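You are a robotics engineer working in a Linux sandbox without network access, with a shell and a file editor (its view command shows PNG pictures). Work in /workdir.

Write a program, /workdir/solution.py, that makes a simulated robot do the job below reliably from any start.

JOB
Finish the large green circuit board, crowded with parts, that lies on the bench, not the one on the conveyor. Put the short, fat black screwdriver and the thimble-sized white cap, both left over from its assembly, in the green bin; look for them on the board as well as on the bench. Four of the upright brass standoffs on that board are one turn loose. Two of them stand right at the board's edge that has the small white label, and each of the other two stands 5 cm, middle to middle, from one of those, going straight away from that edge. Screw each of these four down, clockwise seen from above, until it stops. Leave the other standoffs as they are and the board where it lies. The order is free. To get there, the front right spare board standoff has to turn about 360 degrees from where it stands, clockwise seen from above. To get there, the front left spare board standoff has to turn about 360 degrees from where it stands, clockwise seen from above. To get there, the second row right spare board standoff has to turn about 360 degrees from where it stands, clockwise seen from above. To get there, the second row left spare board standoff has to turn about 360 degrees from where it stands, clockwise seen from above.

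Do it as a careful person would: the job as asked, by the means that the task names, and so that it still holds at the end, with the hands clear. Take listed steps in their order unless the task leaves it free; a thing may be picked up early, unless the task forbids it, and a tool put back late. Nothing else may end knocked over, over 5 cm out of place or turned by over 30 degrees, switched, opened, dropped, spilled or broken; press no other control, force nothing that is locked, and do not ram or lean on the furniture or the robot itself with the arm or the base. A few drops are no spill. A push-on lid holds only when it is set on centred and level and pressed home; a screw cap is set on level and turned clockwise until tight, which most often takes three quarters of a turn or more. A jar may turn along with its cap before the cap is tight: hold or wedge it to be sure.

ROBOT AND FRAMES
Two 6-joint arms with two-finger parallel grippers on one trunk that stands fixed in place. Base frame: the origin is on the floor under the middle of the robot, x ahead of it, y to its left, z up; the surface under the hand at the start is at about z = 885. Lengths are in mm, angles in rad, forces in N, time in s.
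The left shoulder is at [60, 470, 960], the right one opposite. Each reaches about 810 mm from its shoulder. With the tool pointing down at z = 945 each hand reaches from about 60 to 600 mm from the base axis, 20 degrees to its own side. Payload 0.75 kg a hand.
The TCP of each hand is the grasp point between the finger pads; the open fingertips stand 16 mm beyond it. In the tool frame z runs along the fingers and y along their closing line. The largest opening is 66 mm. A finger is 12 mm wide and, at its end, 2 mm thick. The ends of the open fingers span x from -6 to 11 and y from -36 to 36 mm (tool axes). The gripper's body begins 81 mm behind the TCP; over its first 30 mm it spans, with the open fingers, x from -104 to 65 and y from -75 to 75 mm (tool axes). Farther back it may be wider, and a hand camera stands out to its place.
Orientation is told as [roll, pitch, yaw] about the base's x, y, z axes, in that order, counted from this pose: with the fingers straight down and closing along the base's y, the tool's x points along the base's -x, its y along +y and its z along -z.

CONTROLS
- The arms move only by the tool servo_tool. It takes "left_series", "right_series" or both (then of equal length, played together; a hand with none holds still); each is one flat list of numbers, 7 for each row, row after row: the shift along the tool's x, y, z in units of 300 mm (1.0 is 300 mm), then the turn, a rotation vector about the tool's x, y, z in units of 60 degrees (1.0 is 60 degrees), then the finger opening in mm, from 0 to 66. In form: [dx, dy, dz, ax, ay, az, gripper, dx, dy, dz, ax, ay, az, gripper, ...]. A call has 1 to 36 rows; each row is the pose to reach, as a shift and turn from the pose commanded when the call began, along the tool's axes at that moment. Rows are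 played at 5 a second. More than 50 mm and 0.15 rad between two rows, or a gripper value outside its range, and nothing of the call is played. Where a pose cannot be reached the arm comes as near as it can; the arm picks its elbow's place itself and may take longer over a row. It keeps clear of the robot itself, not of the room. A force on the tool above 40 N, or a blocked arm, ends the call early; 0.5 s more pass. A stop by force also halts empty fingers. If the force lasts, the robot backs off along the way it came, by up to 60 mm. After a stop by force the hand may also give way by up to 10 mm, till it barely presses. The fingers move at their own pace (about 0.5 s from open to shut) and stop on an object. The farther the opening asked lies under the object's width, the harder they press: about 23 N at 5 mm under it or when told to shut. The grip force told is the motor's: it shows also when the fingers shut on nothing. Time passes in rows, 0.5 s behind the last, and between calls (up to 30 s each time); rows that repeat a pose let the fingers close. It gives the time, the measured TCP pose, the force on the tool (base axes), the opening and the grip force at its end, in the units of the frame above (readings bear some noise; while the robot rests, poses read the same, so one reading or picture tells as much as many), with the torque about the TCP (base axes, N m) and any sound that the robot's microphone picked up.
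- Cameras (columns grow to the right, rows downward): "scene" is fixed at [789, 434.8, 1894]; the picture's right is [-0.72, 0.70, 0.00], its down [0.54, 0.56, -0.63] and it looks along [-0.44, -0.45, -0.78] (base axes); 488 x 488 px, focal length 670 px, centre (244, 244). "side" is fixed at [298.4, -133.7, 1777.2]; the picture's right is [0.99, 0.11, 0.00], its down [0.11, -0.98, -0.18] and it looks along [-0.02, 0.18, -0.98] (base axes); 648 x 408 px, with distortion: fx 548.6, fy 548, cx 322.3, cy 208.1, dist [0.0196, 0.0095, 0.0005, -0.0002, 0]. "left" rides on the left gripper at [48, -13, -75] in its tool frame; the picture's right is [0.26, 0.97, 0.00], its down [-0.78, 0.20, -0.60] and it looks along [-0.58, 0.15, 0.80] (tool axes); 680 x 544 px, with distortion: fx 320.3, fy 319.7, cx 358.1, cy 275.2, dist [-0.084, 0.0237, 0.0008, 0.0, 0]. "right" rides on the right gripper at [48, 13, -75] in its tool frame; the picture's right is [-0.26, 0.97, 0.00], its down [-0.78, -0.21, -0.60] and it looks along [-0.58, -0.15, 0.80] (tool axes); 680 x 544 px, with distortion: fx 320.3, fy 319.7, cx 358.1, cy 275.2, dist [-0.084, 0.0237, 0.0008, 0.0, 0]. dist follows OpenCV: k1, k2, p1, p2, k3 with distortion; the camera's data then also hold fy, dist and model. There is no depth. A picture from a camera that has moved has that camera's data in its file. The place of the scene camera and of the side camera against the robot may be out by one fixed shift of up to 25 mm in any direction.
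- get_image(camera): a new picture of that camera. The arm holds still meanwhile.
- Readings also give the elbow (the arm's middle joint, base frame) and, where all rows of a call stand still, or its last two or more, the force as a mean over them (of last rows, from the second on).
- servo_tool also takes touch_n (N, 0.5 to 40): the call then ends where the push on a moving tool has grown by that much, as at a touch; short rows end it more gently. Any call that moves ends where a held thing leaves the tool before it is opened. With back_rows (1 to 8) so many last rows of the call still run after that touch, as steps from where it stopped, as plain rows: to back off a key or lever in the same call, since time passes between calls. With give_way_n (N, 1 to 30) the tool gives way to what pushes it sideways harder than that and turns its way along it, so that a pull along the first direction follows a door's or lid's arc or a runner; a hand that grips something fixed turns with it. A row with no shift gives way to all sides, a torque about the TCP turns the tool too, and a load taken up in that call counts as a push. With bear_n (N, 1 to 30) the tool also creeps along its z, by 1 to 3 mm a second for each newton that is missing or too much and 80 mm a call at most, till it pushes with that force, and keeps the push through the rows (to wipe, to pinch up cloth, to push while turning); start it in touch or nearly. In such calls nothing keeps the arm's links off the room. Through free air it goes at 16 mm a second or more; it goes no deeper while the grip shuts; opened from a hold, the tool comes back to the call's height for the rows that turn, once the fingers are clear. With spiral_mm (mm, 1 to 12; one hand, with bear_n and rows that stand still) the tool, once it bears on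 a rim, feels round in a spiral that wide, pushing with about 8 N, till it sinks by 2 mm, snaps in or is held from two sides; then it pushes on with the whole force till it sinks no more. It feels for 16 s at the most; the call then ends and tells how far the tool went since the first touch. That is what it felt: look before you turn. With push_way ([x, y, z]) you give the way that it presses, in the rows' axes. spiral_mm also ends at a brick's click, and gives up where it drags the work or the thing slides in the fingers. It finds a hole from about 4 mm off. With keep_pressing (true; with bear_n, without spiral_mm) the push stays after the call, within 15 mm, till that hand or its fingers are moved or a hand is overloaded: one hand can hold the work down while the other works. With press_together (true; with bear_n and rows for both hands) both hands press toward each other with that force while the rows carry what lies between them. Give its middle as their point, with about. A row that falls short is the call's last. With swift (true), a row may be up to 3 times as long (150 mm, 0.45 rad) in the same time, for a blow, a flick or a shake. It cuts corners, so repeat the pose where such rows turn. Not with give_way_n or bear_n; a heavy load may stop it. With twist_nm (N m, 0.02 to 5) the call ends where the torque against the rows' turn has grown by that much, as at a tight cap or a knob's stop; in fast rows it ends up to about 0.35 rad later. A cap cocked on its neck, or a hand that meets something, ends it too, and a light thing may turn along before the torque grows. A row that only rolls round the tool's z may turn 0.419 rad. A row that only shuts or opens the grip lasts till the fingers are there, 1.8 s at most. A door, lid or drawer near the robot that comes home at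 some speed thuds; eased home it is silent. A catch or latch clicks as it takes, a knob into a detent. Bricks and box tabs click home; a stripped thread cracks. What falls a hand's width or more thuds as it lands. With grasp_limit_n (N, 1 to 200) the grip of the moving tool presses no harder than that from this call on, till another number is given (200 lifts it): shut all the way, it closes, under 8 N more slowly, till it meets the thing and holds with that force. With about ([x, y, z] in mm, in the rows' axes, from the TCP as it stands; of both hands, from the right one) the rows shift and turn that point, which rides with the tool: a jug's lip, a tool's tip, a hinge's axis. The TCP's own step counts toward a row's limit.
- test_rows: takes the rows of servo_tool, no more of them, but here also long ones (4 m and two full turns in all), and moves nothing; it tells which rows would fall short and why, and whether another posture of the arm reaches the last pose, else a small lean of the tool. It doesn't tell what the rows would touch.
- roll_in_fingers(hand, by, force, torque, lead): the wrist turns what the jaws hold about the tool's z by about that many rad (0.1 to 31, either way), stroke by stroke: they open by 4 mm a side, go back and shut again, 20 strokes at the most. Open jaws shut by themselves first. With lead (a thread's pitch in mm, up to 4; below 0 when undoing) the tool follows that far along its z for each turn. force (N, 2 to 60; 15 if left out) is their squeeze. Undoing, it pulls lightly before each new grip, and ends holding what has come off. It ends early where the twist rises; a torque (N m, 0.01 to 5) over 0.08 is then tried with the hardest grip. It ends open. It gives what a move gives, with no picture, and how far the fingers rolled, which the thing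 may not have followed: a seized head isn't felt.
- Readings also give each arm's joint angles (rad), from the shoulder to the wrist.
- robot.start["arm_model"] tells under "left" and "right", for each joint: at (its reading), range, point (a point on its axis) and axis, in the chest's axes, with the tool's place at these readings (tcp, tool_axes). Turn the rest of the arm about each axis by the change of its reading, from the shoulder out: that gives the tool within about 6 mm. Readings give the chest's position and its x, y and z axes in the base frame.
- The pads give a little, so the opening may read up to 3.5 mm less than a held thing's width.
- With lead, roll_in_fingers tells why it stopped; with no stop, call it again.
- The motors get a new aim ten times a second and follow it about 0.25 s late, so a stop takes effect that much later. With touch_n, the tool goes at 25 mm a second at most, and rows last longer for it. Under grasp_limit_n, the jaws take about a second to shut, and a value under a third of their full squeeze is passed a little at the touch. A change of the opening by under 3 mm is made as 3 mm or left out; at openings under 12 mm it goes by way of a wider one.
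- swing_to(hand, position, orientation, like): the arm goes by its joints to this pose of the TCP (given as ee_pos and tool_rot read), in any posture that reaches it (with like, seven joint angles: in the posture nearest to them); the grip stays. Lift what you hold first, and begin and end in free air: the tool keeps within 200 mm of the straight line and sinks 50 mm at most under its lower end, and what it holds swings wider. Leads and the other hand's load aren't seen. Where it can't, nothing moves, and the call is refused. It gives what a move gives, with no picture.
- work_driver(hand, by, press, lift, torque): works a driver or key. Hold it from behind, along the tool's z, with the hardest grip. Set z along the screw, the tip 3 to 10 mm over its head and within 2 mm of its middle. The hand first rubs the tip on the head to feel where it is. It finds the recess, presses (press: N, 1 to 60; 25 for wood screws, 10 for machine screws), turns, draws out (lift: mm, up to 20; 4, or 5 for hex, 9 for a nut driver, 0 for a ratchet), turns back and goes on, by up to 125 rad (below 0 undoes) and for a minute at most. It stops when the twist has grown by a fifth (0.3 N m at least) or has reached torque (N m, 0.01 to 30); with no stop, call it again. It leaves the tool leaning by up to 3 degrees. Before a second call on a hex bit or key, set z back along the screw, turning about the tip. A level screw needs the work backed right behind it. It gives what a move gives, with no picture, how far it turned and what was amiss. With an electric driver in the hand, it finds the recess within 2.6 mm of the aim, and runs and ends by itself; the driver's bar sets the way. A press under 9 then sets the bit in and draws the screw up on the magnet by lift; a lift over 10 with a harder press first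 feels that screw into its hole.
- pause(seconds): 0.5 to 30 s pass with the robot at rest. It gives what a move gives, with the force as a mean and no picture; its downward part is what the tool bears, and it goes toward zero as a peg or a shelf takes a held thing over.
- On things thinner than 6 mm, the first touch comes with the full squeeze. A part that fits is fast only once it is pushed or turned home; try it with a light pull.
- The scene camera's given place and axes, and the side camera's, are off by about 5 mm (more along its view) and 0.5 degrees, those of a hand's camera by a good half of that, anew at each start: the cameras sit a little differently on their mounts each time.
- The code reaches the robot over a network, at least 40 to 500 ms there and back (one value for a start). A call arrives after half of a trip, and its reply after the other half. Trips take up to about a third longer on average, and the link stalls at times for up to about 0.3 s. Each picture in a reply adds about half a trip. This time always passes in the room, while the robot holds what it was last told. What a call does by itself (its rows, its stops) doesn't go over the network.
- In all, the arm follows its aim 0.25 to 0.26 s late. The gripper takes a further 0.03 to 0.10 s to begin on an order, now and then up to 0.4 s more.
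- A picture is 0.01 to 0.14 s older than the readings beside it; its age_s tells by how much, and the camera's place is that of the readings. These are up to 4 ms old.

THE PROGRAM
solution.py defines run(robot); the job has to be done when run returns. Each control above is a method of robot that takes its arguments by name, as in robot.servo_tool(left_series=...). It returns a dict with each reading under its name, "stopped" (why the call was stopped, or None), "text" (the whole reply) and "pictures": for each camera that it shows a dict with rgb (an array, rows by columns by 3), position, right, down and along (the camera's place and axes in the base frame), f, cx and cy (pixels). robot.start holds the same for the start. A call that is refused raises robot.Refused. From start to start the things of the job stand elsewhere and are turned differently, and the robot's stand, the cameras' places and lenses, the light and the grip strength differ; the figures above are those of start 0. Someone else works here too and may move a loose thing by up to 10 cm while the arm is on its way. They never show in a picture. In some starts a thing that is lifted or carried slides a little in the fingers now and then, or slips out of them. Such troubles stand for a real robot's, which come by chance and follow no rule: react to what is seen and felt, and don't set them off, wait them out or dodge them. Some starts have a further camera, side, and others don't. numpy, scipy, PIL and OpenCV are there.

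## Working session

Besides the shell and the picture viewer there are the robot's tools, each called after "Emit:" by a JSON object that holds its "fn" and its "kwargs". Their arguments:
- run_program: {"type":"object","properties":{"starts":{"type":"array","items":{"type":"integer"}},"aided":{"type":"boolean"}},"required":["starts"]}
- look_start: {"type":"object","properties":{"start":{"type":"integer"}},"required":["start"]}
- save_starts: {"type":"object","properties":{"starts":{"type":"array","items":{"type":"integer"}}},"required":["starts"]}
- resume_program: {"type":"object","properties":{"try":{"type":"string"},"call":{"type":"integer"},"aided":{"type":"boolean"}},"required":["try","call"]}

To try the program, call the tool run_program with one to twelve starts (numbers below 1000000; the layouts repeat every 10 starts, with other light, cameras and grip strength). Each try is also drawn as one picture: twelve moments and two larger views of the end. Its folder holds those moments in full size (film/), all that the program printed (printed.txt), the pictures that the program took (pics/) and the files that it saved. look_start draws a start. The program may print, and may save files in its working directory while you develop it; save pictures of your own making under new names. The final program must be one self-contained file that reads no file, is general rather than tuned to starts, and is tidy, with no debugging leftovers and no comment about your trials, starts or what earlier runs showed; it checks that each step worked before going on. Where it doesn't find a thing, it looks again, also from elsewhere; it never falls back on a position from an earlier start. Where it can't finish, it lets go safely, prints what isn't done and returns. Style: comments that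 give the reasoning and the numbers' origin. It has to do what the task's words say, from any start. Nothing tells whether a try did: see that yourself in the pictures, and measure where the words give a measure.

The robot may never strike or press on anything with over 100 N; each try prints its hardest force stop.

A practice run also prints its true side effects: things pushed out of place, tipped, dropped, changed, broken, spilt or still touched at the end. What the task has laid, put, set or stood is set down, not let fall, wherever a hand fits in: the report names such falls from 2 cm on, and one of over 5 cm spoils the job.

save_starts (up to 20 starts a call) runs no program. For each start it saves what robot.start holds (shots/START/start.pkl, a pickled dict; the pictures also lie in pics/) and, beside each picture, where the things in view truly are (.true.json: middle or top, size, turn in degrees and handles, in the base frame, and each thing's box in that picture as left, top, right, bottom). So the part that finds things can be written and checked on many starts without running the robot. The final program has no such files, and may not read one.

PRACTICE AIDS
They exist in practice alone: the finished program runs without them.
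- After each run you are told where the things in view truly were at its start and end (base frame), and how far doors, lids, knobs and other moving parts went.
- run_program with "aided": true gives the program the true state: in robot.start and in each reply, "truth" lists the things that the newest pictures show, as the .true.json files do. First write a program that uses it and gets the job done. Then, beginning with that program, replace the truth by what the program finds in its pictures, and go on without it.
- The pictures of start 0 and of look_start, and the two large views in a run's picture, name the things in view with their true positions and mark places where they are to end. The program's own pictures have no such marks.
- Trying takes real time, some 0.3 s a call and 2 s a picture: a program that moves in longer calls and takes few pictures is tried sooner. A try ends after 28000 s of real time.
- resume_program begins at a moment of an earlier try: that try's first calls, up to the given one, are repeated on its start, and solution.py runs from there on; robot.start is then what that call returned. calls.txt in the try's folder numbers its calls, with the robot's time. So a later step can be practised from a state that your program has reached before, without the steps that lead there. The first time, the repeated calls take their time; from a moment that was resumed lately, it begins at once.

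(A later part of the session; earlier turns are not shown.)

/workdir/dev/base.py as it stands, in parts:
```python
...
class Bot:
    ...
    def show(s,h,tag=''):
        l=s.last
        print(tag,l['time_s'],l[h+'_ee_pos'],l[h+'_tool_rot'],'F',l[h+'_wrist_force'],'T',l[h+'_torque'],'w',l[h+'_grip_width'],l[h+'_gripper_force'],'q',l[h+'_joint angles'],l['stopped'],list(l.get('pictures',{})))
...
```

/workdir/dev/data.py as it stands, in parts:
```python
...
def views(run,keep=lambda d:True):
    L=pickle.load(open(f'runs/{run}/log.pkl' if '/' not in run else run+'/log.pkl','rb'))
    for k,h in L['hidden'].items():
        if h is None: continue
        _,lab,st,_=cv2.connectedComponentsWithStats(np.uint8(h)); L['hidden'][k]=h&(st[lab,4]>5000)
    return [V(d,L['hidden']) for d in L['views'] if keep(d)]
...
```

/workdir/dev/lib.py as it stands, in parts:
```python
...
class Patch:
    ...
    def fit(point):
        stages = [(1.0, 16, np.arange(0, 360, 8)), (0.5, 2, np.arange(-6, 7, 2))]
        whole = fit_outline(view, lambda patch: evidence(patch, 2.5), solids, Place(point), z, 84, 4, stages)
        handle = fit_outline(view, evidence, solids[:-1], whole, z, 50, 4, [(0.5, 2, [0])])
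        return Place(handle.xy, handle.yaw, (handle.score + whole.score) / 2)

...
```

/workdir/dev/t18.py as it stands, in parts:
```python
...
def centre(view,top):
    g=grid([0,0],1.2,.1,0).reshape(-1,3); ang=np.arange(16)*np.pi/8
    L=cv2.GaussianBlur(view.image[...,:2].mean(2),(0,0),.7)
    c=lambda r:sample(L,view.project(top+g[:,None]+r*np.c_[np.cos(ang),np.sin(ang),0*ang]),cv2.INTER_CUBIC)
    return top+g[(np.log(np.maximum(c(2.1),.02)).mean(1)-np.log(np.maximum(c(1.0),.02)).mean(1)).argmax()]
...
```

```bash
cd /workdir && cp -r src dev/src_019 && ls shots | head -3 && python - <<'E'
import json,glob,pickle,numpy as np
f=sorted(glob.glob('shots/0/pics/*scene*.true.json'))[0]
d=json.load(open(f))
d=d if isinstance(d,list) else d.get('things',d)
for t in d: print({k:t[k] for k in t if k in('name','size','centre','top','yaw')})
s=pickle.load(open('shots/0/start.pkl','rb'))
m=s['arm_model']['left']
for k in m: print(k,np.round(m[k],2).tolist())
E
python -m pyflakes dev/lib.py 2>&1 | head; awk 'length>125{print FILENAME": "FNR": "length}' src/*.py
```

```text
0
1
10
{'name': 'stubby screwdriver', 'centre': [460.0, 70.0, 903.0], 'size': [95.0, 36.0, 33.0], 'yaw': -90.0}
{'name': 'green pass bin', 'top': [353.0, -125.0, 888.0], 'size': [144.0, 88.0], 'yaw': 13.0}
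{'name': 'front right spare board standoff', 'centre': [311.0, -8.0, 903.0]}
{'name': 'front left spare board standoff', 'centre': [314.0, 147.0, 903.0]}
{'name': 'second row right spare board standoff', 'centre': [364.0, -6.0, 903.0]}
{'name': 'second row left spare board standoff', 'centre': [364.0, 152.0, 903.0]}
{'name': 'white dust cap', 'centre': [493.0, -75.0, 894.0], 'size': [18.0, 18.0, 18.0], 'yaw': 72.0}
{'name': 'green pass bin', 'centre': [354.0, -125.0, 907.0], 'size': [163.0, 106.0, 44.0], 'yaw': 13.0}
{'name': 'second row middle spare board standoff', 'centre': [341.0, 64.0, 902.0]}
{'name': 'third row left spare board standoff', 'centre': [414.0, 150.0, 902.0]}
{'name': 'third row right spare board standoff', 'centre': [418.0, 64.0, 902.0]}
{'name': 'left edge near spare board standoff', 'centre': [406.0, 208.0, 902.0]}
{'name': 'spare circuit board', 'centre': [430.0, 100.0, 902.0], 'size': [228.0, 256.0, 35.0], 'yaw': -90.0}
{'name': 'left edge far spare board standoff', 'centre': [447.0, 208.0, 902.0]}
{'name': 'rear right spare board standoff', 'centre': [532.0, -8.0, 902.0]}
{'name': 'rear left spare board standoff', 'centre': [529.0, 143.0, 902.0]}
at [1.04, 0.26, 0.0, 0.93, 0.0, 1.96, 1.04]
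range [[-3.05, 3.05], [-1.82, 1.22], [0.0, 0.0], [0.03, 3.11], [-3.05, 3.05], [-1.83, 2.2], [-3.05, 3.05]]
point [[60.0, 470.0, -48.0], [60.0, 470.0, 0.0], [60.0, 470.0, 0.0], [128.1, 353.3, 274.4], [221.8, 193.0, 348.7], [268.6, 112.9, 385.9], [268.0, 113.8, 281.2]]
axis [[0.0, 0.0, -1.0], [0.86, 0.5, 0.0], [0.0, 0.0, 0.0], [0.86, 0.5, 0.0], [-0.47, 0.8, -0.37], [0.86, 0.5, -0.0], [0.01, -0.01, 1.0]]
python3.13: No module named pyflakes
src/d_things.py: 253: 140Traceback (most recent call last):
  File "<stdin>", line 8, in <module>
    return _wrapfunc(a, 'round', decimals=decimals, out=out)
    return _wrapit(obj, method, *args, **kwds)
    result = getattr(arr, method)(*args, **kwds)
numpy._core._exceptions._UFuncOutputCastingError: Cannot cast ufunc 'multiply' output from dtype('float64') to dtype('bool') with casting rule 'same_kind'
```

```bash
cd /workdir && cat > src/a_geom.py <<'E'
"""Finishes the green circuit board on the bench: screws its four loose standoffs down, and puts the leftover
screwdriver and cap in the green bin.

The arms are soft and their readings are off by millimetres and degrees, while a standoff is only 6 mm across. So
all is measured with the hand cameras, against the board: its eleven standoffs form a pattern that no other thing
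has, and each arm and its camera are first calibrated on it. "World" below is the base frame as corrected that way.
Each grasp is aimed once more from just above, and each step is checked by what the fingers feel or the camera
sees. A step that fails raises Trouble and is begun anew with a fresh look.

Lengths are in mm, angles in rad, forces in N. Brightness is a share of the bare bench's. The shapes and shades of
the things are measured on pictures of them; the hand's sizes and the limits of a call are from the robot's
description.
"""
import contextlib
import copy
import itertools

import cv2
import numpy as np
from scipy.optimize import least_squares
from scipy.spatial.transform import Rotation

BENCH = 885.0                      # height of the bench top
UP = np.array([0.0, 0.0, 1.0])
DOWN = np.diag([-1.0, 1.0, -1.0])  # the tool's axes with the fingers straight down
TIP = 16.5                         # how far the fingertips stand beyond the TCP
OPEN = 66.0                        # the largest opening
# Greatest distance from shoulder to wrist. In an arm that is stretched further, the joints' friction alone reads
# as the 40 N that stop a move.
REACH = 585.0

# The board's frame has its origin in the board's middle; u points away from the edge with the white label, v to the
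# left of that. The first two standoffs are the ones at that edge, the next two stand 5 cm behind them.
BOARD_HALF = np.array([128.0, 114.0])
STANDOFF_TOP = BENCH + 32.5
STANDOFFS = np.array([
    [-119.0, -107.8], [-116.0, 47.0], [-66.0, -106.3], [-66.0, 52.0], [-89.0, -36.1],
    [-15.6, 49.9], [-12.0, -36.1], [-24.0, 108.0], [17.0, 108.0], [102.0, -107.8], [98.9, 43.2]])


class Trouble(Exception):
    """A step did not work and could not be mended on the spot."""


# ======================================================================================================== geometry

def turn(vector):
    """The rotation matrix of a rotation vector."""
    return cv2.Rodrigues(np.asarray(vector, float))[0]


def turn_vector(matrix):
    return Rotation.from_matrix(matrix).as_rotvec()


def heading(angle):
    return np.array([np.cos(angle), np.sin(angle), 0.0])


def norm(v):
    return np.linalg.norm(v, axis=-1)


def grid(centre, half, step, z):
    """A level square of points at height z; rows go along x, columns along y."""
    t = np.arange(-half, half + step / 2, step)
    x, y = np.meshgrid(centre[0] + t, centre[1] + t, indexing="ij")
    return np.dstack([x, y, np.full_like(x, z)])


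class Place:
    """Where something lies on the bench, how it is turned, and how well the picture bore that out."""

    def __init__(self, xy, yaw=0.0, score=0.0):
        self.xy, self.yaw, self.score = np.array(xy[:2], float), float(yaw), float(score)

    def world(self, points):
        return np.asarray(points, float) @ turn(UP * self.yaw).T + [*self.xy, 0.0]

    def local(self, points):
        return (np.asarray(points, float) - [*self.xy, 0.0]) @ turn(UP * self.yaw)


class View:
    """A picture and its camera, which stands at c with the axes R."""

    def __init__(self, picture):
        self.K = np.array([[picture["f"], 0, picture["cx"]], [0, picture["fy"], picture["cy"]], [0, 0, 1.0]])
        self.dist = np.array(picture["dist"], float)
        axes = np.column_stack([picture["right"], picture["down"], picture["along"]])
        self.R = Rotation.from_matrix(axes).as_matrix()
        self.c = np.array(picture["position"], float)
        # Most bright, pale pixels are bench. Dividing by their colour takes out the light and the camera's cast.
        rgb = picture["rgb"].astype(np.float32)
        pixels = rgb[::4, ::4].reshape(-1, 3)
        high, low = pixels.max(1), pixels.min(1)
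        pale = pixels[(low >= 0.7 * high) & (low >= 0.6 * np.percentile(low, 97))]
        self.image = rgb / np.maximum(np.median(pale if len(pale) else pixels, 0), 1.0)

    def project(self, points):
        """The pixels of world points, by OpenCV's lens model. Points behind or far beside the lens fall outside."""
        cam = (np.asarray(points, float) - self.c) @ self.R
        depth = np.maximum(cam[..., 2], 1e-3)
        x, y = cam[..., 0] / depth, cam[..., 1] / depth
        r2 = np.minimum(x * x + y * y, 4.0)
        k1, k2, p1, p2, k3 = self.dist
        gain = 1 + r2 * (k1 + r2 * (k2 + r2 * k3))
        u = x * gain + 2 * p1 * x * y + p2 * (r2 + 2 * x * x)
        v = y * gain + 2 * p2 * x * y + p1 * (r2 + 2 * y * y)
        return np.stack([self.K[0, 0] * u + self.K[0, 2], self.K[1, 1] * v + self.K[1, 2]], -1)

    def on_plane(self, pixels, z):
        """The world points at height z that the pixels show."""
        pixels = np.asarray(pixels, float).reshape(-1, 1, 2)
        flat = cv2.undistortPointsIter(pixels, self.K, self.dist, None, None, (3, 20, 1e-4))[:, 0]
        rays = np.column_stack([flat, np.ones(len(flat))]) @ self.R.T
        return self.c + rays * ((z - self.c[2]) / np.minimum(rays[:, 2], -1e-3))[:, None]

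    def middle(self, z):
        """The point at height z amid the upper part of the picture, which the fingers leave free."""
        return self.on_plane([[self.K[0, 2], 170]], z)[0]


def sample(image, pixels, how=cv2.INTER_LINEAR):
    """The image at an array of pixels; zero outside it."""
    pixels = np.clip(pixels, -9, 9999).astype(np.float32)
    return cv2.remap(image, pixels[..., 0], pixels[..., 1], how)


def shifted(image, rows, columns):
    return cv2.warpAffine(image, np.float32([[1, 0, -columns], [0, 1, -rows]]), image.shape[1::-1])
E
cat > src/b_board.py <<'E'


# ================================================================================================ seeing the board

def standoff_tops(board):
    return board.world(np.column_stack([STANDOFFS, np.full(len(STANDOFFS), STANDOFF_TOP)]))


def find_rings(view, centre, half, step=0.4, close=False):
    """Pixels of what looks like a standoff's top, a brass ring round a dark hole; the 30 clearest, best first.

    The picture is laid out on the plane of the tops, where all rings have the same size: 2.3 mm is halfway between
    the hole and the rim. A ring is brighter than its middle on all sides, which an edge or a corner is not.
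    """
    plane = grid(centre, half, step, STANDOFF_TOP)
    flat = sample(view.image, view.project(plane), cv2.INTER_CUBIC)
    light = cv2.GaussianBlur(0.6 * flat[..., 0] + 0.4 * flat[..., 1], (0, 0), 0.35 / step)
    yellow = flat[..., 0] - flat[..., 2]
    darkest, ring, brass = np.full_like(light, np.inf), np.zeros_like(light), np.zeros_like(light)
    for angle in np.arange(12) * np.pi / 6:
        offset = 2.3 / step * heading(angle)[:2]
        there = shifted(light, *offset)
        darkest = np.minimum(darkest, there)
        ring += there / 12
        brass += shifted(yellow, *offset) / 12
    score = (darkest - light) / (ring + 0.1)
    peaks = score == cv2.dilate(score, np.ones((9, 9)))
    if close:
        # From close by the hole is sharp, but the ring may be dim in the hand's shadow or gleam white.
        peaks &= (score > 0.24) & (ring > 0.12) & ((brass > 0.1 * ring) | (ring > 1.0))
    else:
        # From afar the hole is blurred and faint, so the ring has to be bright and pale yellow.
        peaks &= (score > 0.1) & (ring > 0.55) & (brass > 0.04 * ring) & (brass < 0.5 * ring)
        score = score * ring
    found, hole, span = [], ring - light, np.arange(-3, 4)
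    for i, j in np.argwhere(peaks[3:-3, 3:-3]) + 3:
        # The centroid of the hole's darkest part places it to a fraction of a cell.
        weight = hole[i - 3:i + 4, j - 3:j + 4]
        weight = np.maximum(weight - 0.6 * weight.max(), 0)
        middle = np.array([weight.sum(1) @ span, weight.sum(0) @ span, 0]) / weight.sum()
        found.append((score[i, j], plane[i, j] + step * middle))
    found.sort(key=lambda item: -item[0])
    return view.project(np.array([point for _, point in found[:30]]).reshape(-1, 3))


def pair_up(view, tops, rings, tolerance):
    """Which of the tops have a ring within the tolerance, and the clearest such ring of each."""
    if not len(rings):
        return np.zeros(0, int), rings
    near = norm(view.on_plane(rings, STANDOFF_TOP)[None] - tops[:, None]) < tolerance
    seen = np.nonzero(near.any(1))[0]
    return seen, rings[near.argmax(1)[seen]]


def align(view, points, pixels):
    """Moves the view's camera till the points fall on the pixels.

    The terms are scaled by what is to be expected: 0.4 px for a ring, 0.06 rad and 30 mm for an uncalibrated camera.
    """
    R, c = view.R, view.c

    def misfit(x):
        view.R, view.c = turn(x[:3]) @ R, c + x[3:]
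        return np.r_[(view.project(points) - pixels).ravel() / 0.4, x[:3] / 0.06, x[3:] / 30.0]

    misfit(least_squares(misfit, np.zeros(6), x_scale=[0.01] * 3 + [1.0] * 3, loss="soft_l1").x)


def recognise_board(view):
    """Finds the pattern of standoffs anywhere in a view. Gives (place, standoffs seen, their pixels) or None.

    Each pair of rings is tried as each pair of standoffs, in complex numbers, where one factor turns and scales.
    The camera may be some degrees off, so this first match allows 15 % in scale and 7 mm in place. The ten best are
    then tested hard: with the camera aligned, five or more standoffs must lie within 0.7 mm of a ring.
    """
    rings = find_rings(view, view.middle(STANDOFF_TOP), 280, 0.5)
    if len(rings) < 5:
        return None
    seen = view.on_plane(rings, STANDOFF_TOP) @ [1, 1j, 0]
    model = STANDOFFS @ [1, 1j]
    i, j = np.triu_indices(len(seen), 1)
    k, m = np.array(list(itertools.permutations(range(len(model)), 2))).T
    factor = (seen[j] - seen[i])[:, None] / (model[m] - model[k])
    a, b = np.nonzero(np.abs(np.abs(factor) - 1) < 0.15)
    factor = factor[a, b]
    origin = seen[i[a]] - factor * model[k[b]]
    apart = np.abs((origin[:, None] + factor[:, None] * model)[..., None] - seen)
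    votes = np.maximum(0, 1 - (apart.min(2) / 7) ** 2).sum(1)
    R, c, best = view.R, view.c, None
    for guess in np.argsort(-votes)[:10]:
        board = Place([origin[guess].real, origin[guess].imag], np.angle(factor[guess]))
        tops = standoff_tops(board)
        which = np.nonzero(apart[guess].min(1) < 4)[0]
        pixels = rings[apart[guess].argmin(1)[which]]
        for tolerance in (4.0, 1.5, 0.7):
            if len(which) < 3:
                break
            view.R, view.c = R, c
            align(view, tops[which], pixels)
            which, pixels = pair_up(view, tops, rings, tolerance)
        # A match that needs the camera tilted by twice the 6 degrees that it may be off is a chance one.
        plausible = norm(turn_vector(view.R @ R.T)[:2]) < 0.2 and abs(view.c[2] - c[2]) < 35
        if plausible and len(which) >= (len(best[1]) + 1 if best else 5):
            best = board, which, pixels
    view.R, view.c = R, c
    return best


def follow_board(view, board, target=None):
    """Updates the place of the board from a close view. Gives (place, top of the target standoff) or None.

    The board is loose and may have been pushed a little. The fit expects 5 mm and 0.02 rad of that, and leaves 1.5 mm
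    in height and 0.006 rad in tilt for what the calibration has missed. Rings that stay over three times their 0.6 px
    off are false and dropped one by one; the target never is, since it is what the fingers go to.
    """
    tops = standoff_tops(board)
    which, pixels = pair_up(view, tops, find_rings(view, board.xy, 160, close=True), 7.0)
    pivot = tops.mean(0) if target is None else tops[target]

    def misfit(x):
        points = (tops[which] - pivot) @ turn(x[:3]).T + pivot + x[3:]
        return np.r_[x / [0.006, 0.006, 0.02, 5.0, 5.0, 1.5], (view.project(points) - pixels).ravel() / 0.6]

    while len(which) >= 3 or target in which:
        x = least_squares(misfit, np.zeros(6), x_scale=[0.01] * 3 + [1.0] * 3, loss="soft_l1").x
        miss = norm(misfit(x)[6:].reshape(-1, 2))
        if miss.max() < 3:
            middle = turn(UP * x[2]) @ (np.append(board.xy, STANDOFF_TOP) - pivot) + pivot + x[3:]
            return Place(middle, board.yaw + x[2]), pivot + x[3:]
        worst = (miss * (which != target)).argmax()
        which, pixels = np.delete(which, worst), np.delete(pixels, worst, 0)
    return None


def hexagon_angle(view, top):
    """How a standoff is turned, up to a sixth of a turn; good to about 8 degrees.

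    The flats lie 3.2 mm from the middle. The directions of the edges there, taken six times, all point the same way.
    The logarithm lets an edge in shadow count as much as one in the light.
    """
    points = grid(top, 6.0, 0.2, top[2])
    outward = ((points - top) @ [1, 1j, 0])[..., None]
    picture = np.log(np.maximum(sample(view.image, view.project(points), cv2.INTER_CUBIC), 0) + 0.1)
    along_x, along_y = np.gradient(cv2.GaussianBlur(picture, (0, 0), 0.6), axis=(0, 1))
    normal = np.arctan2(along_y, along_x)
    on_rim = np.exp(-((np.abs(outward) - 3.2) / 0.5) ** 2) * (np.abs(np.cos(normal - np.angle(outward))) > 0.8)
    return np.angle((on_rim * np.hypot(along_x, along_y) * np.exp(6j * normal)).sum()) / 6
E
cat > src/c_arm.py <<'E'


# =========================================================================================================== an arm

JOINTS = [0, 1, 3, 4, 5, 6]  # of the seven angles that are read, the third belongs to no joint
SHOULDER = 1                 # the joint that lifts the whole arm
WRIST = 200.0                # from the wrist's bend to the TCP
SAFE = BENCH + 90            # a TCP at this height keeps the fingertips 3 cm above all on the bench
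# The errors that calibration finds, and how large each is expected to be: the zeros of the six joints; the arm's
# place against the board (wide in x and y, since the board's first place is rough); the camera's shift and its turn
# on the hand.
CALIBRATION_SPREAD = np.r_[0.1, 0.015, 0.02, 0.06, 0.04, 0.06, 50, 50, 5, 4, 4, 5, 0.005, 0.005, 0.005]


def finger_outline(width):
    """Points on three edges of each finger (tool frame): its end, its far inner edge and its near outer edge.

    Each comes with a second point a little further along the edge, always the same way round the finger, which tells
    the outside from the inside.
    """
    points, ahead = [], []
    for side in (-1, 1):
        near = np.array([8.3, side * (width / 2 + 0.15), TIP])
        far = near - [10.0, 0, 0]
        for start, way, steps, sense in (
                (near, np.array([-1.0, 0, 0]), np.linspace(1.5, 8.5, 8), 1),
                (far, np.array([-0.15, 0, -1]), np.linspace(2, 7, 4), 1),
                (near + [0, side * 1.5, 0], np.array([0.2, side * 0.43, -1]), np.linspace(2, 18, 10), -1)):
            points += [start + t * way for t in steps]
            ahead += [start + (t + 0.01 * sense * side) * way for t in steps]
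    return np.array(points), np.array(ahead)


def attitude(yaw, pitch=0.0):
    """The tool's axes with the fingers leaning from straight down toward the heading yaw, and closing across it."""
    return turn(UP * yaw) @ turn([0, -pitch, 0]) @ DOWN


class Arm:
    """One arm with its fingers and camera. Poses (p, R) are where the hand truly is, not what is read or commanded.

    q are the joint angles as read and aim those commanded. They differ by sag and friction, and way tells on which
    side of its friction each joint stands. The true angles differ from q by the errors that calibration finds.
    """

    def __init__(self, robot, side):
        self.robot, self.side, self.state = robot, side, robot.start
        model = robot.start["arm_model"][side]
        chest, origin = np.array(robot.start["chest axes"]).T, np.array(robot.start["chest position"])
        self.q0 = np.array(model["at"])[JOINTS]
        self.limits = np.array(model["range"])[JOINTS]
        self.pivots = np.array(model["point"])[JOINTS] @ chest.T + origin
        self.axes = np.array(model["axis"])[JOINTS] @ chest.T
        self.axes /= norm(self.axes)[:, None]
        self.p0 = chest @ model["tcp"] + origin
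        self.R0 = Rotation.from_matrix(chest @ np.array(model["tool_axes"]).T).as_matrix()
        self.start_view = View(robot.start["pictures"][side])
        self.mount_R = self.R0.T @ self.start_view.R
        self.mount_c = self.R0.T @ (self.start_view.c - self.p0)
        self.outward = np.sign(self.pivots[SHOULDER, 1])
        self.q, self.aim, self.way, self.grip = self.q0, self.q0, np.zeros(6), OPEN
        self.errors = np.zeros(15)
        self.prior, self.spread = np.zeros(15), CALIBRATION_SPREAD.copy()
        self.sightings, self.hidden, self.parked, self.adrift = [], None, False, False

    # ---- kinematics

    def chain(self, q):
        """The TCP's place, axes and Jacobian at the angles q, by the robot's own model."""
        R, t, axes, pivots = np.eye(3), np.zeros(3), [], []
        for axis, pivot, angle in zip(self.axes, self.pivots, q - self.q0):
            axes.append(R @ axis)
            pivots.append(R @ pivot + t)
            step = turn(axis * angle)
            R, t = R @ step, t + R @ (pivot - step @ pivot)
        p = R @ self.p0 + t
        return p, R @ self.R0, np.vstack([np.cross(axes, p - pivots).T, np.transpose(axes)])

    def unchain(self, p, R, q):
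        """The inverse of chain, by damped Newton steps from q; None out of reach. 300 mm count as 1 rad."""
        weight = np.r_[[1 / 300] * 3, [1.0] * 3]
        for _ in range(40):
            p1, R1, jacobian = self.chain(q)
            error = np.r_[p - p1, turn_vector(R @ R1.T)] * weight
            if norm(error) < 1e-5:
                return q
            jacobian = jacobian * weight[:, None]
            step = np.linalg.solve(jacobian.T @ jacobian + 1e-4 * np.eye(6), jacobian.T @ error)
            q = q + step * min(1.0, 0.5 / max(np.abs(step).max(), 1e-9))
        return None

    def pose(self, q=None):
        p, R, _ = self.chain((self.q if q is None else q) + self.errors[:6])
        return p + self.errors[6:9], R

    def shoulder(self):
        return self.pivots[SHOULDER] + self.errors[6:9]

    def stretch(self, p, R):
        return norm(p - WRIST * R[..., 2] - self.shoulder())

    def joints_for(self, p, R, seed=None):
        """The readings at which the hand has this pose, or None where a joint would be within 0.05 of its end."""
        if seed is None:
            # Facing the point, elbow up and wrist bent down: the arm keeps this one posture throughout.
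            out = p[:2] - self.shoulder()[:2]
            seed = np.array([-self.outward * np.arctan2(out[1], out[0]), 0.3, 1.2, 0, 1.6, 0])
            seed[5] = turn_vector(self.pose(seed)[1].T @ R)[2] * np.sign(self.axes[5] @ self.R0[:, 2])
        q = self.unchain(p - self.errors[6:9], R, seed + self.errors[:6])
        if q is None:
            return None
        q = q - self.errors[:6]
        inside = np.all((q > self.limits[:, 0] + 0.05) & (q < self.limits[:, 1] - 0.05))
        return q if inside else None

    def softness(self, q):
        """By how much each aim has to lead its joint: against gravity, and against friction either way.

        The figures, in mrad, are fitted to the gap between these arms' aims and readings. The shoulder's grow with
        its load, that is with how far out the wrist is.
        """
        p, R = self.pose(q)
        radius = norm((p - WRIST * R[:, 2] - self.shoulder())[:2])
        sag = np.array([0, -0.049 * radius, -7.0, 0, 0, 0])
        friction = np.array([2.7, 3.5 + 0.033 * radius, 7.5, 2.6, 4.5, 2.8])
        return sag / 1000, friction / 1000

    # ---- motion

    def reading(self, name):
        return np.array(self.state[f"{self.side}_{name}"])

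    def call(self, control, **arguments):
        """Calls a control, takes in the readings and tells why it was stopped, if it was."""
        try:
            self.state = getattr(self.robot, control)(**arguments)
        except self.robot.Refused as refusal:
            raise Trouble(f"the robot refused a move of the {self.side} arm: {refusal}") from refusal
        # The angles are told to 1 mrad, which is half a millimetre at the hand; the pose is told more finely.
        R = Rotation.from_euler("xyz", self.reading("tool_rot")).as_matrix() @ DOWN
        q = self.reading("joint angles")[JOINTS]
        exact = self.unchain(self.reading("ee_pos"), R, q)
        self.q = q if exact is None else exact
        return self.state["stopped"]

    def command(self, aims, **options):
        """Plays joint aims as rows of servo_tool, split to stay under its 50 mm and 0.15 rad a row."""
        p0, R0, _ = self.chain(self.aim)
        rows = []
        for last, aim in zip([self.aim, *aims], aims):
            (p1, R1, _), (p2, R2, _) = self.chain(last), self.chain(aim)
            parts = 1 + int(max(norm(p2 - p1) / 45, norm(turn_vector(R1.T @ R2)) / 0.145))
            for part in range(parts):
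                p, R, _ = self.chain(last + (aim - last) * (part + 1) / parts)
                rows += [*(R0.T @ (p - p0) / 300), *(turn_vector(R0.T @ R) / (np.pi / 3)), self.grip]
        stopped = self.call("servo_tool", **{f"{self.side}_series": [float(x) for x in rows]}, **options)
        self.aim = aims[-1]
        if stopped:
            # The robot has backed off by itself. Its aim can only be guessed until the arm is anchored again.
            self.aim, self.way, self.adrift = self.q + 0.7 * self.softness(self.q)[0], np.zeros(6), True
        return stopped

    def follow(self, path):
        """Takes the joints along a path, each aim leading by the sag and by the friction in its direction.

        What the model leaves unexplained at the outset holds only nearby, so it fades over 0.2 rad of travel.
        """
        sag, friction = self.softness(self.q)
        offset = np.clip(self.aim - self.q - sag - self.way * friction, -0.03, 0.03)
        held, aims = self.q, []
        for q in path:
            moving = np.abs(q - held) > 0.001
            self.way, held = np.where(moving, np.sign(q - held), self.way), np.where(moving, q, held)
            sag, friction = self.softness(q)
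            aims.append(q + sag + self.way * friction + offset * np.exp(-norm((q - self.q)[:5]) / 0.2))
        stopped = self.command(aims + aims[-1:])
        if stopped:
            raise Trouble(f"the {self.side} arm was {stopped}")

    def move(self, p, R, step=25.0):
        """Moves in a straight line, by `step` mm and 0.08 rad a row at most. 30 such rows fit in one call."""
        start, start_R = self.pose()
        goal = self.joints_for(p, R)
        if goal is None:
            raise Trouble(f"the {self.side} hand cannot reach {np.round(p)}")
        swing = max(norm(turn_vector(start_R.T @ R)), abs(goal[5] - self.q[5]))
        count = int(np.ceil(max(norm(p - start) / step, swing / 0.08, 1)))
        path = []
        for s in np.arange(1, count + 1) / count:
            # The hand turns as the joints would turn it, so that the wrist never rolls round through its end stop.
            q = self.q + s * (goal - self.q)
            straight = self.joints_for(start + s * (p - start), self.pose(q)[1], q)
            path.append(q if straight is None else straight)
        self.parked = False
        for first in range(0, count, 30):
            self.follow(path[first:first + 30])

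    def nudge(self, p, R):
        """Takes out 80 % of a small error, at the price of a slight lean: 1 mm counts as 0.04 rad.

        The shoulder stays out of it. Its friction is worth a centimetre at the hand, so it would stick and then jump.
        """
        here, here_R = self.pose()
        weight = np.array([1.0, 1.0, 1.0, 25.0, 25.0, 25.0])
        jacobian = self.chain(self.q + self.errors[:6])[2] * weight[:, None]
        jacobian[:, SHOULDER] = 0.0
        error = np.r_[p - here, turn_vector(R @ here_R.T)] * weight
        self.follow([self.q + 0.8 * np.linalg.lstsq(jacobian, error, rcond=None)[0]] * 2)

    def relax(self):
        """Takes the lead for friction out of the aims, so that no joint is left on the point of creeping on."""
        if self.way.any():
            slack, self.way = self.aim - self.way * self.softness(self.q)[1], np.zeros(6)
            self.command([slack] * 2)

    def ease_down(self, p, R, tolerance=1.2):
        """Comes down to a pose in ever shorter steps, so as not to overshoot, and corrects what is left.

        The tolerance widens to 3 mm, which the open fingers still have to spare round each thing.
        """
        for height in (12.0, 4.0, 0.0):
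            if self.pose()[0][2] > p[2] + height + 3:
                self.move(p + height * UP, R, step=4.0 + height / 3)
        self.relax()
        for allowed in np.linspace(tolerance, 3.0, 8):
            off = norm(self.pose()[0] - p)
            if off < allowed:
                return
            if off > 7:
                self.move(p, R, step=4.0)
            else:
                self.nudge(p, R)
            self.relax()

    def fingers(self, width, force=200.0):
        """Sets the opening and tells what it came to. A force of 200 means no limit."""
        self.grip = float(width)
        self.command([self.aim] * 2, grasp_limit_n=force)
        return self.opening()

    def opening(self):
        return float(self.reading("grip_width"))

    def roll(self, angle):
        """Turns the last joint alone; with the fingers down, a positive angle is clockwise seen from above."""
        count = int(np.ceil(abs(angle) / 0.14))
        way = np.eye(6)[5] * np.sign(self.axes[5] @ self.R0[:, 2])
        return self.command([self.aim + way * angle * (i + 1) / count for i in range(count)])

    def rest_place(self):
        """High up near the arm's own shoulder, out of the other arm's way and view."""
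        return self.pivots[SHOULDER] + [200, -130 * self.outward, 130]

    def anchor(self):
        """Makes the aim known. Rows count from it and no reading tells it, but swing_to sets it outright."""
        p = self.rest_place()
        self.call("swing_to", hand=self.side, position=p.tolist(), orientation=[0.0, 0.0, 0.0])
        self.aim, self.way, self.parked, self.adrift = self.unchain(p, DOWN, self.q), np.zeros(6), True, False

    def within_reach(self, p, R):
        """The point p, drawn in toward the shoulder at the same height as far as REACH asks."""
        wrist = p - WRIST * R[:, 2] - self.shoulder()
        allowed = np.sqrt(max(REACH ** 2 - wrist[2] ** 2, 0.0))
        return p - wrist * [1, 1, 0] * max(0.0, 1 - allowed / norm(wrist[:2]))

    def rise(self, z):
        p, R = self.pose()
        if p[2] < z - 3:
            self.move(self.within_reach(np.append(p[:2], z), R), R, step=12.0)

    def travel(self, p, R):
        """Goes to a pose by way of a safe height, unless it is all but straight above or below."""
        here, here_R = self.pose()
        near = norm((p - here)[:2]) < 15 and norm(turn_vector(here_R.T @ R)) < 0.3
        if not near:
            self.rise(SAFE)
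            if p[2] < SAFE - 3:
                self.move(self.within_reach(np.append(p[:2], SAFE), R), R)
        self.move(p, R)

    def park(self):
        if not self.parked:
            self.travel(self.rest_place(), DOWN)
            self.parked = True

    # ---- the hand's camera

    def place_camera(self, view):
        """Puts a view's camera where the present calibration says it was."""
        p, R = self.pose(view.q)
        view.c = p + R @ (self.mount_c + self.errors[9:12])
        view.R = R @ turn(self.errors[12:]) @ self.mount_R

    def look(self):
        view = View(self.robot.get_image(camera=self.side)["pictures"][self.side])
        R = view.R @ self.mount_R.T
        q = self.unchain(view.c - R @ self.mount_c, R, self.q)
        view.q = self.q = self.q if q is None else q
        view.arm = self
        self.place_camera(view)
        return view

    def vantage(self, point, distance, roll, lean, back):
        """A pose that has the point `distance` beyond the TCP and `back` toward the middle of the picture.

        The hand leans outward as far as it takes to keep 30 mm of reach in hand, but by no more than 60 degrees.
        """
        out = point[:2] - self.shoulder()[:2]
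        bearing = np.arctan2(out[1], out[0])
        for pitch in np.arange(lean, 1.05, 0.05):
            R = attitude(bearing, pitch) @ turn([0, 0, -roll])
            p = point - R @ [-back, 0, distance]
            if self.stretch(p, R) < REACH - 30 and self.joints_for(p, R) is not None:
                return p, R
        raise Trouble(f"the {self.side} hand cannot look at {np.round(point)}")

    def calibrate(self):
        """Fits the errors to all sightings of standoffs, and tells by how many pixels each is then missed.

        A ring is good to 0.7 px; the Cauchy loss keeps a false one from pulling the fit.
        """
        def misfit(errors):
            self.errors = errors
            parts = [(errors - self.prior) / self.spread]
            for view, points, pixels in self.sightings:
                self.place_camera(view)
                parts.append((view.project(points) - pixels).ravel() / 0.7)
            return np.concatenate(parts)

        misfit(least_squares(misfit, self.errors, x_scale=self.spread, loss="cauchy", f_scale=2.5).x)
        return [norm(view.project(points) - pixels) for view, points, pixels in self.sightings]

    def find_fingers(self, views):
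        """Measures where the camera sits against the fingertips, which the standoffs tell only poorly.

        Taking each pixel at its brightest over several views leaves only the black hand dark. The fingers' outline is
        slid over that picture, coarsely and then finely, to where it is darkest inside and brightest outside.
        """
        grey = cv2.GaussianBlur(np.max([view.image.mean(2) for view in views], 0), (0, 0), 0.7)
        view = copy.copy(views[0])
        view.R, view.c = self.mount_R, self.mount_c
        points, ahead = finger_outline(self.opening())
        along = view.project(ahead) - view.project(points)
        outward = along[:, ::-1] * [-1, 1] / norm(along)[:, None]
        shift = np.zeros(3)
        for reach, step, gap in ((13.0, 1.0, 3.0), (1.5, 0.15, 1.2)):
            t = np.arange(-reach, reach + step / 2, step)
            shifts = shift + np.array(list(itertools.product(t, t, t)))
            pixels = view.project(points - shifts[:, None])
            outer, inner = (np.minimum(sample(grey, pixels + s * gap * outward), 1.0) for s in (1, -1))
            contrast = (outer - inner).mean(1)
            shift = shifts[contrast.argmax()]
        if contrast.max() > 0.25:
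            self.prior[9:12], self.spread[9:12] = shift, [0.3, 0.3, 0.5]
            self.errors[9:12] = shift
        # The large dark areas are the hand itself, which must not be taken for the black screwdriver.
        dark = cv2.morphologyEx((grey < 0.45).astype(np.uint8), cv2.MORPH_OPEN, np.ones((5, 5)))
        _, labels, stats, _ = cv2.connectedComponentsWithStats(dark)
        self.hidden = cv2.dilate(dark * (stats[labels, cv2.CC_STAT_AREA] > 5000), np.ones((7, 7))) > 0
E
grep -n "attitude(\|\.move(\|\.rgb\|align(" src/*.py
```

```text
src/b_board.py:55:def align(view, points, pixels):
src/b_board.py:99:            align(view, tops[which], pixels)
src/c_arm.py:34:def attitude(yaw, pitch=0.0):
src/c_arm.py:223:                self.move(p + height * UP, R, step=4.0 + height / 3)
src/c_arm.py:230:                self.move(p, R, step=4.0)
src/c_arm.py:269:            self.move(self.within_reach(np.append(p[:2], z), R), R, step=12.0)
src/c_arm.py:278:                self.move(self.within_reach(np.append(p[:2], SAFE), R), R)
src/c_arm.py:279:        self.move(p, R)
src/c_arm.py:311:            R = attitude(bearing, pitch) @ turn([0, 0, -roll])
src/f_job.py:103:        R = attitude(self.board.yaw + yaw)
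src/f_job.py:230:            arm.move(arm.within_reach(p + 55 * UP, R), R)
src/f_job.py:244:        arm.move(arm.within_reach(p + 36 * UP, R), R)
src/f_job.py:254:        arm.move(arm.within_reach(np.append(p[:2], z), R), R, step=15.0)
```

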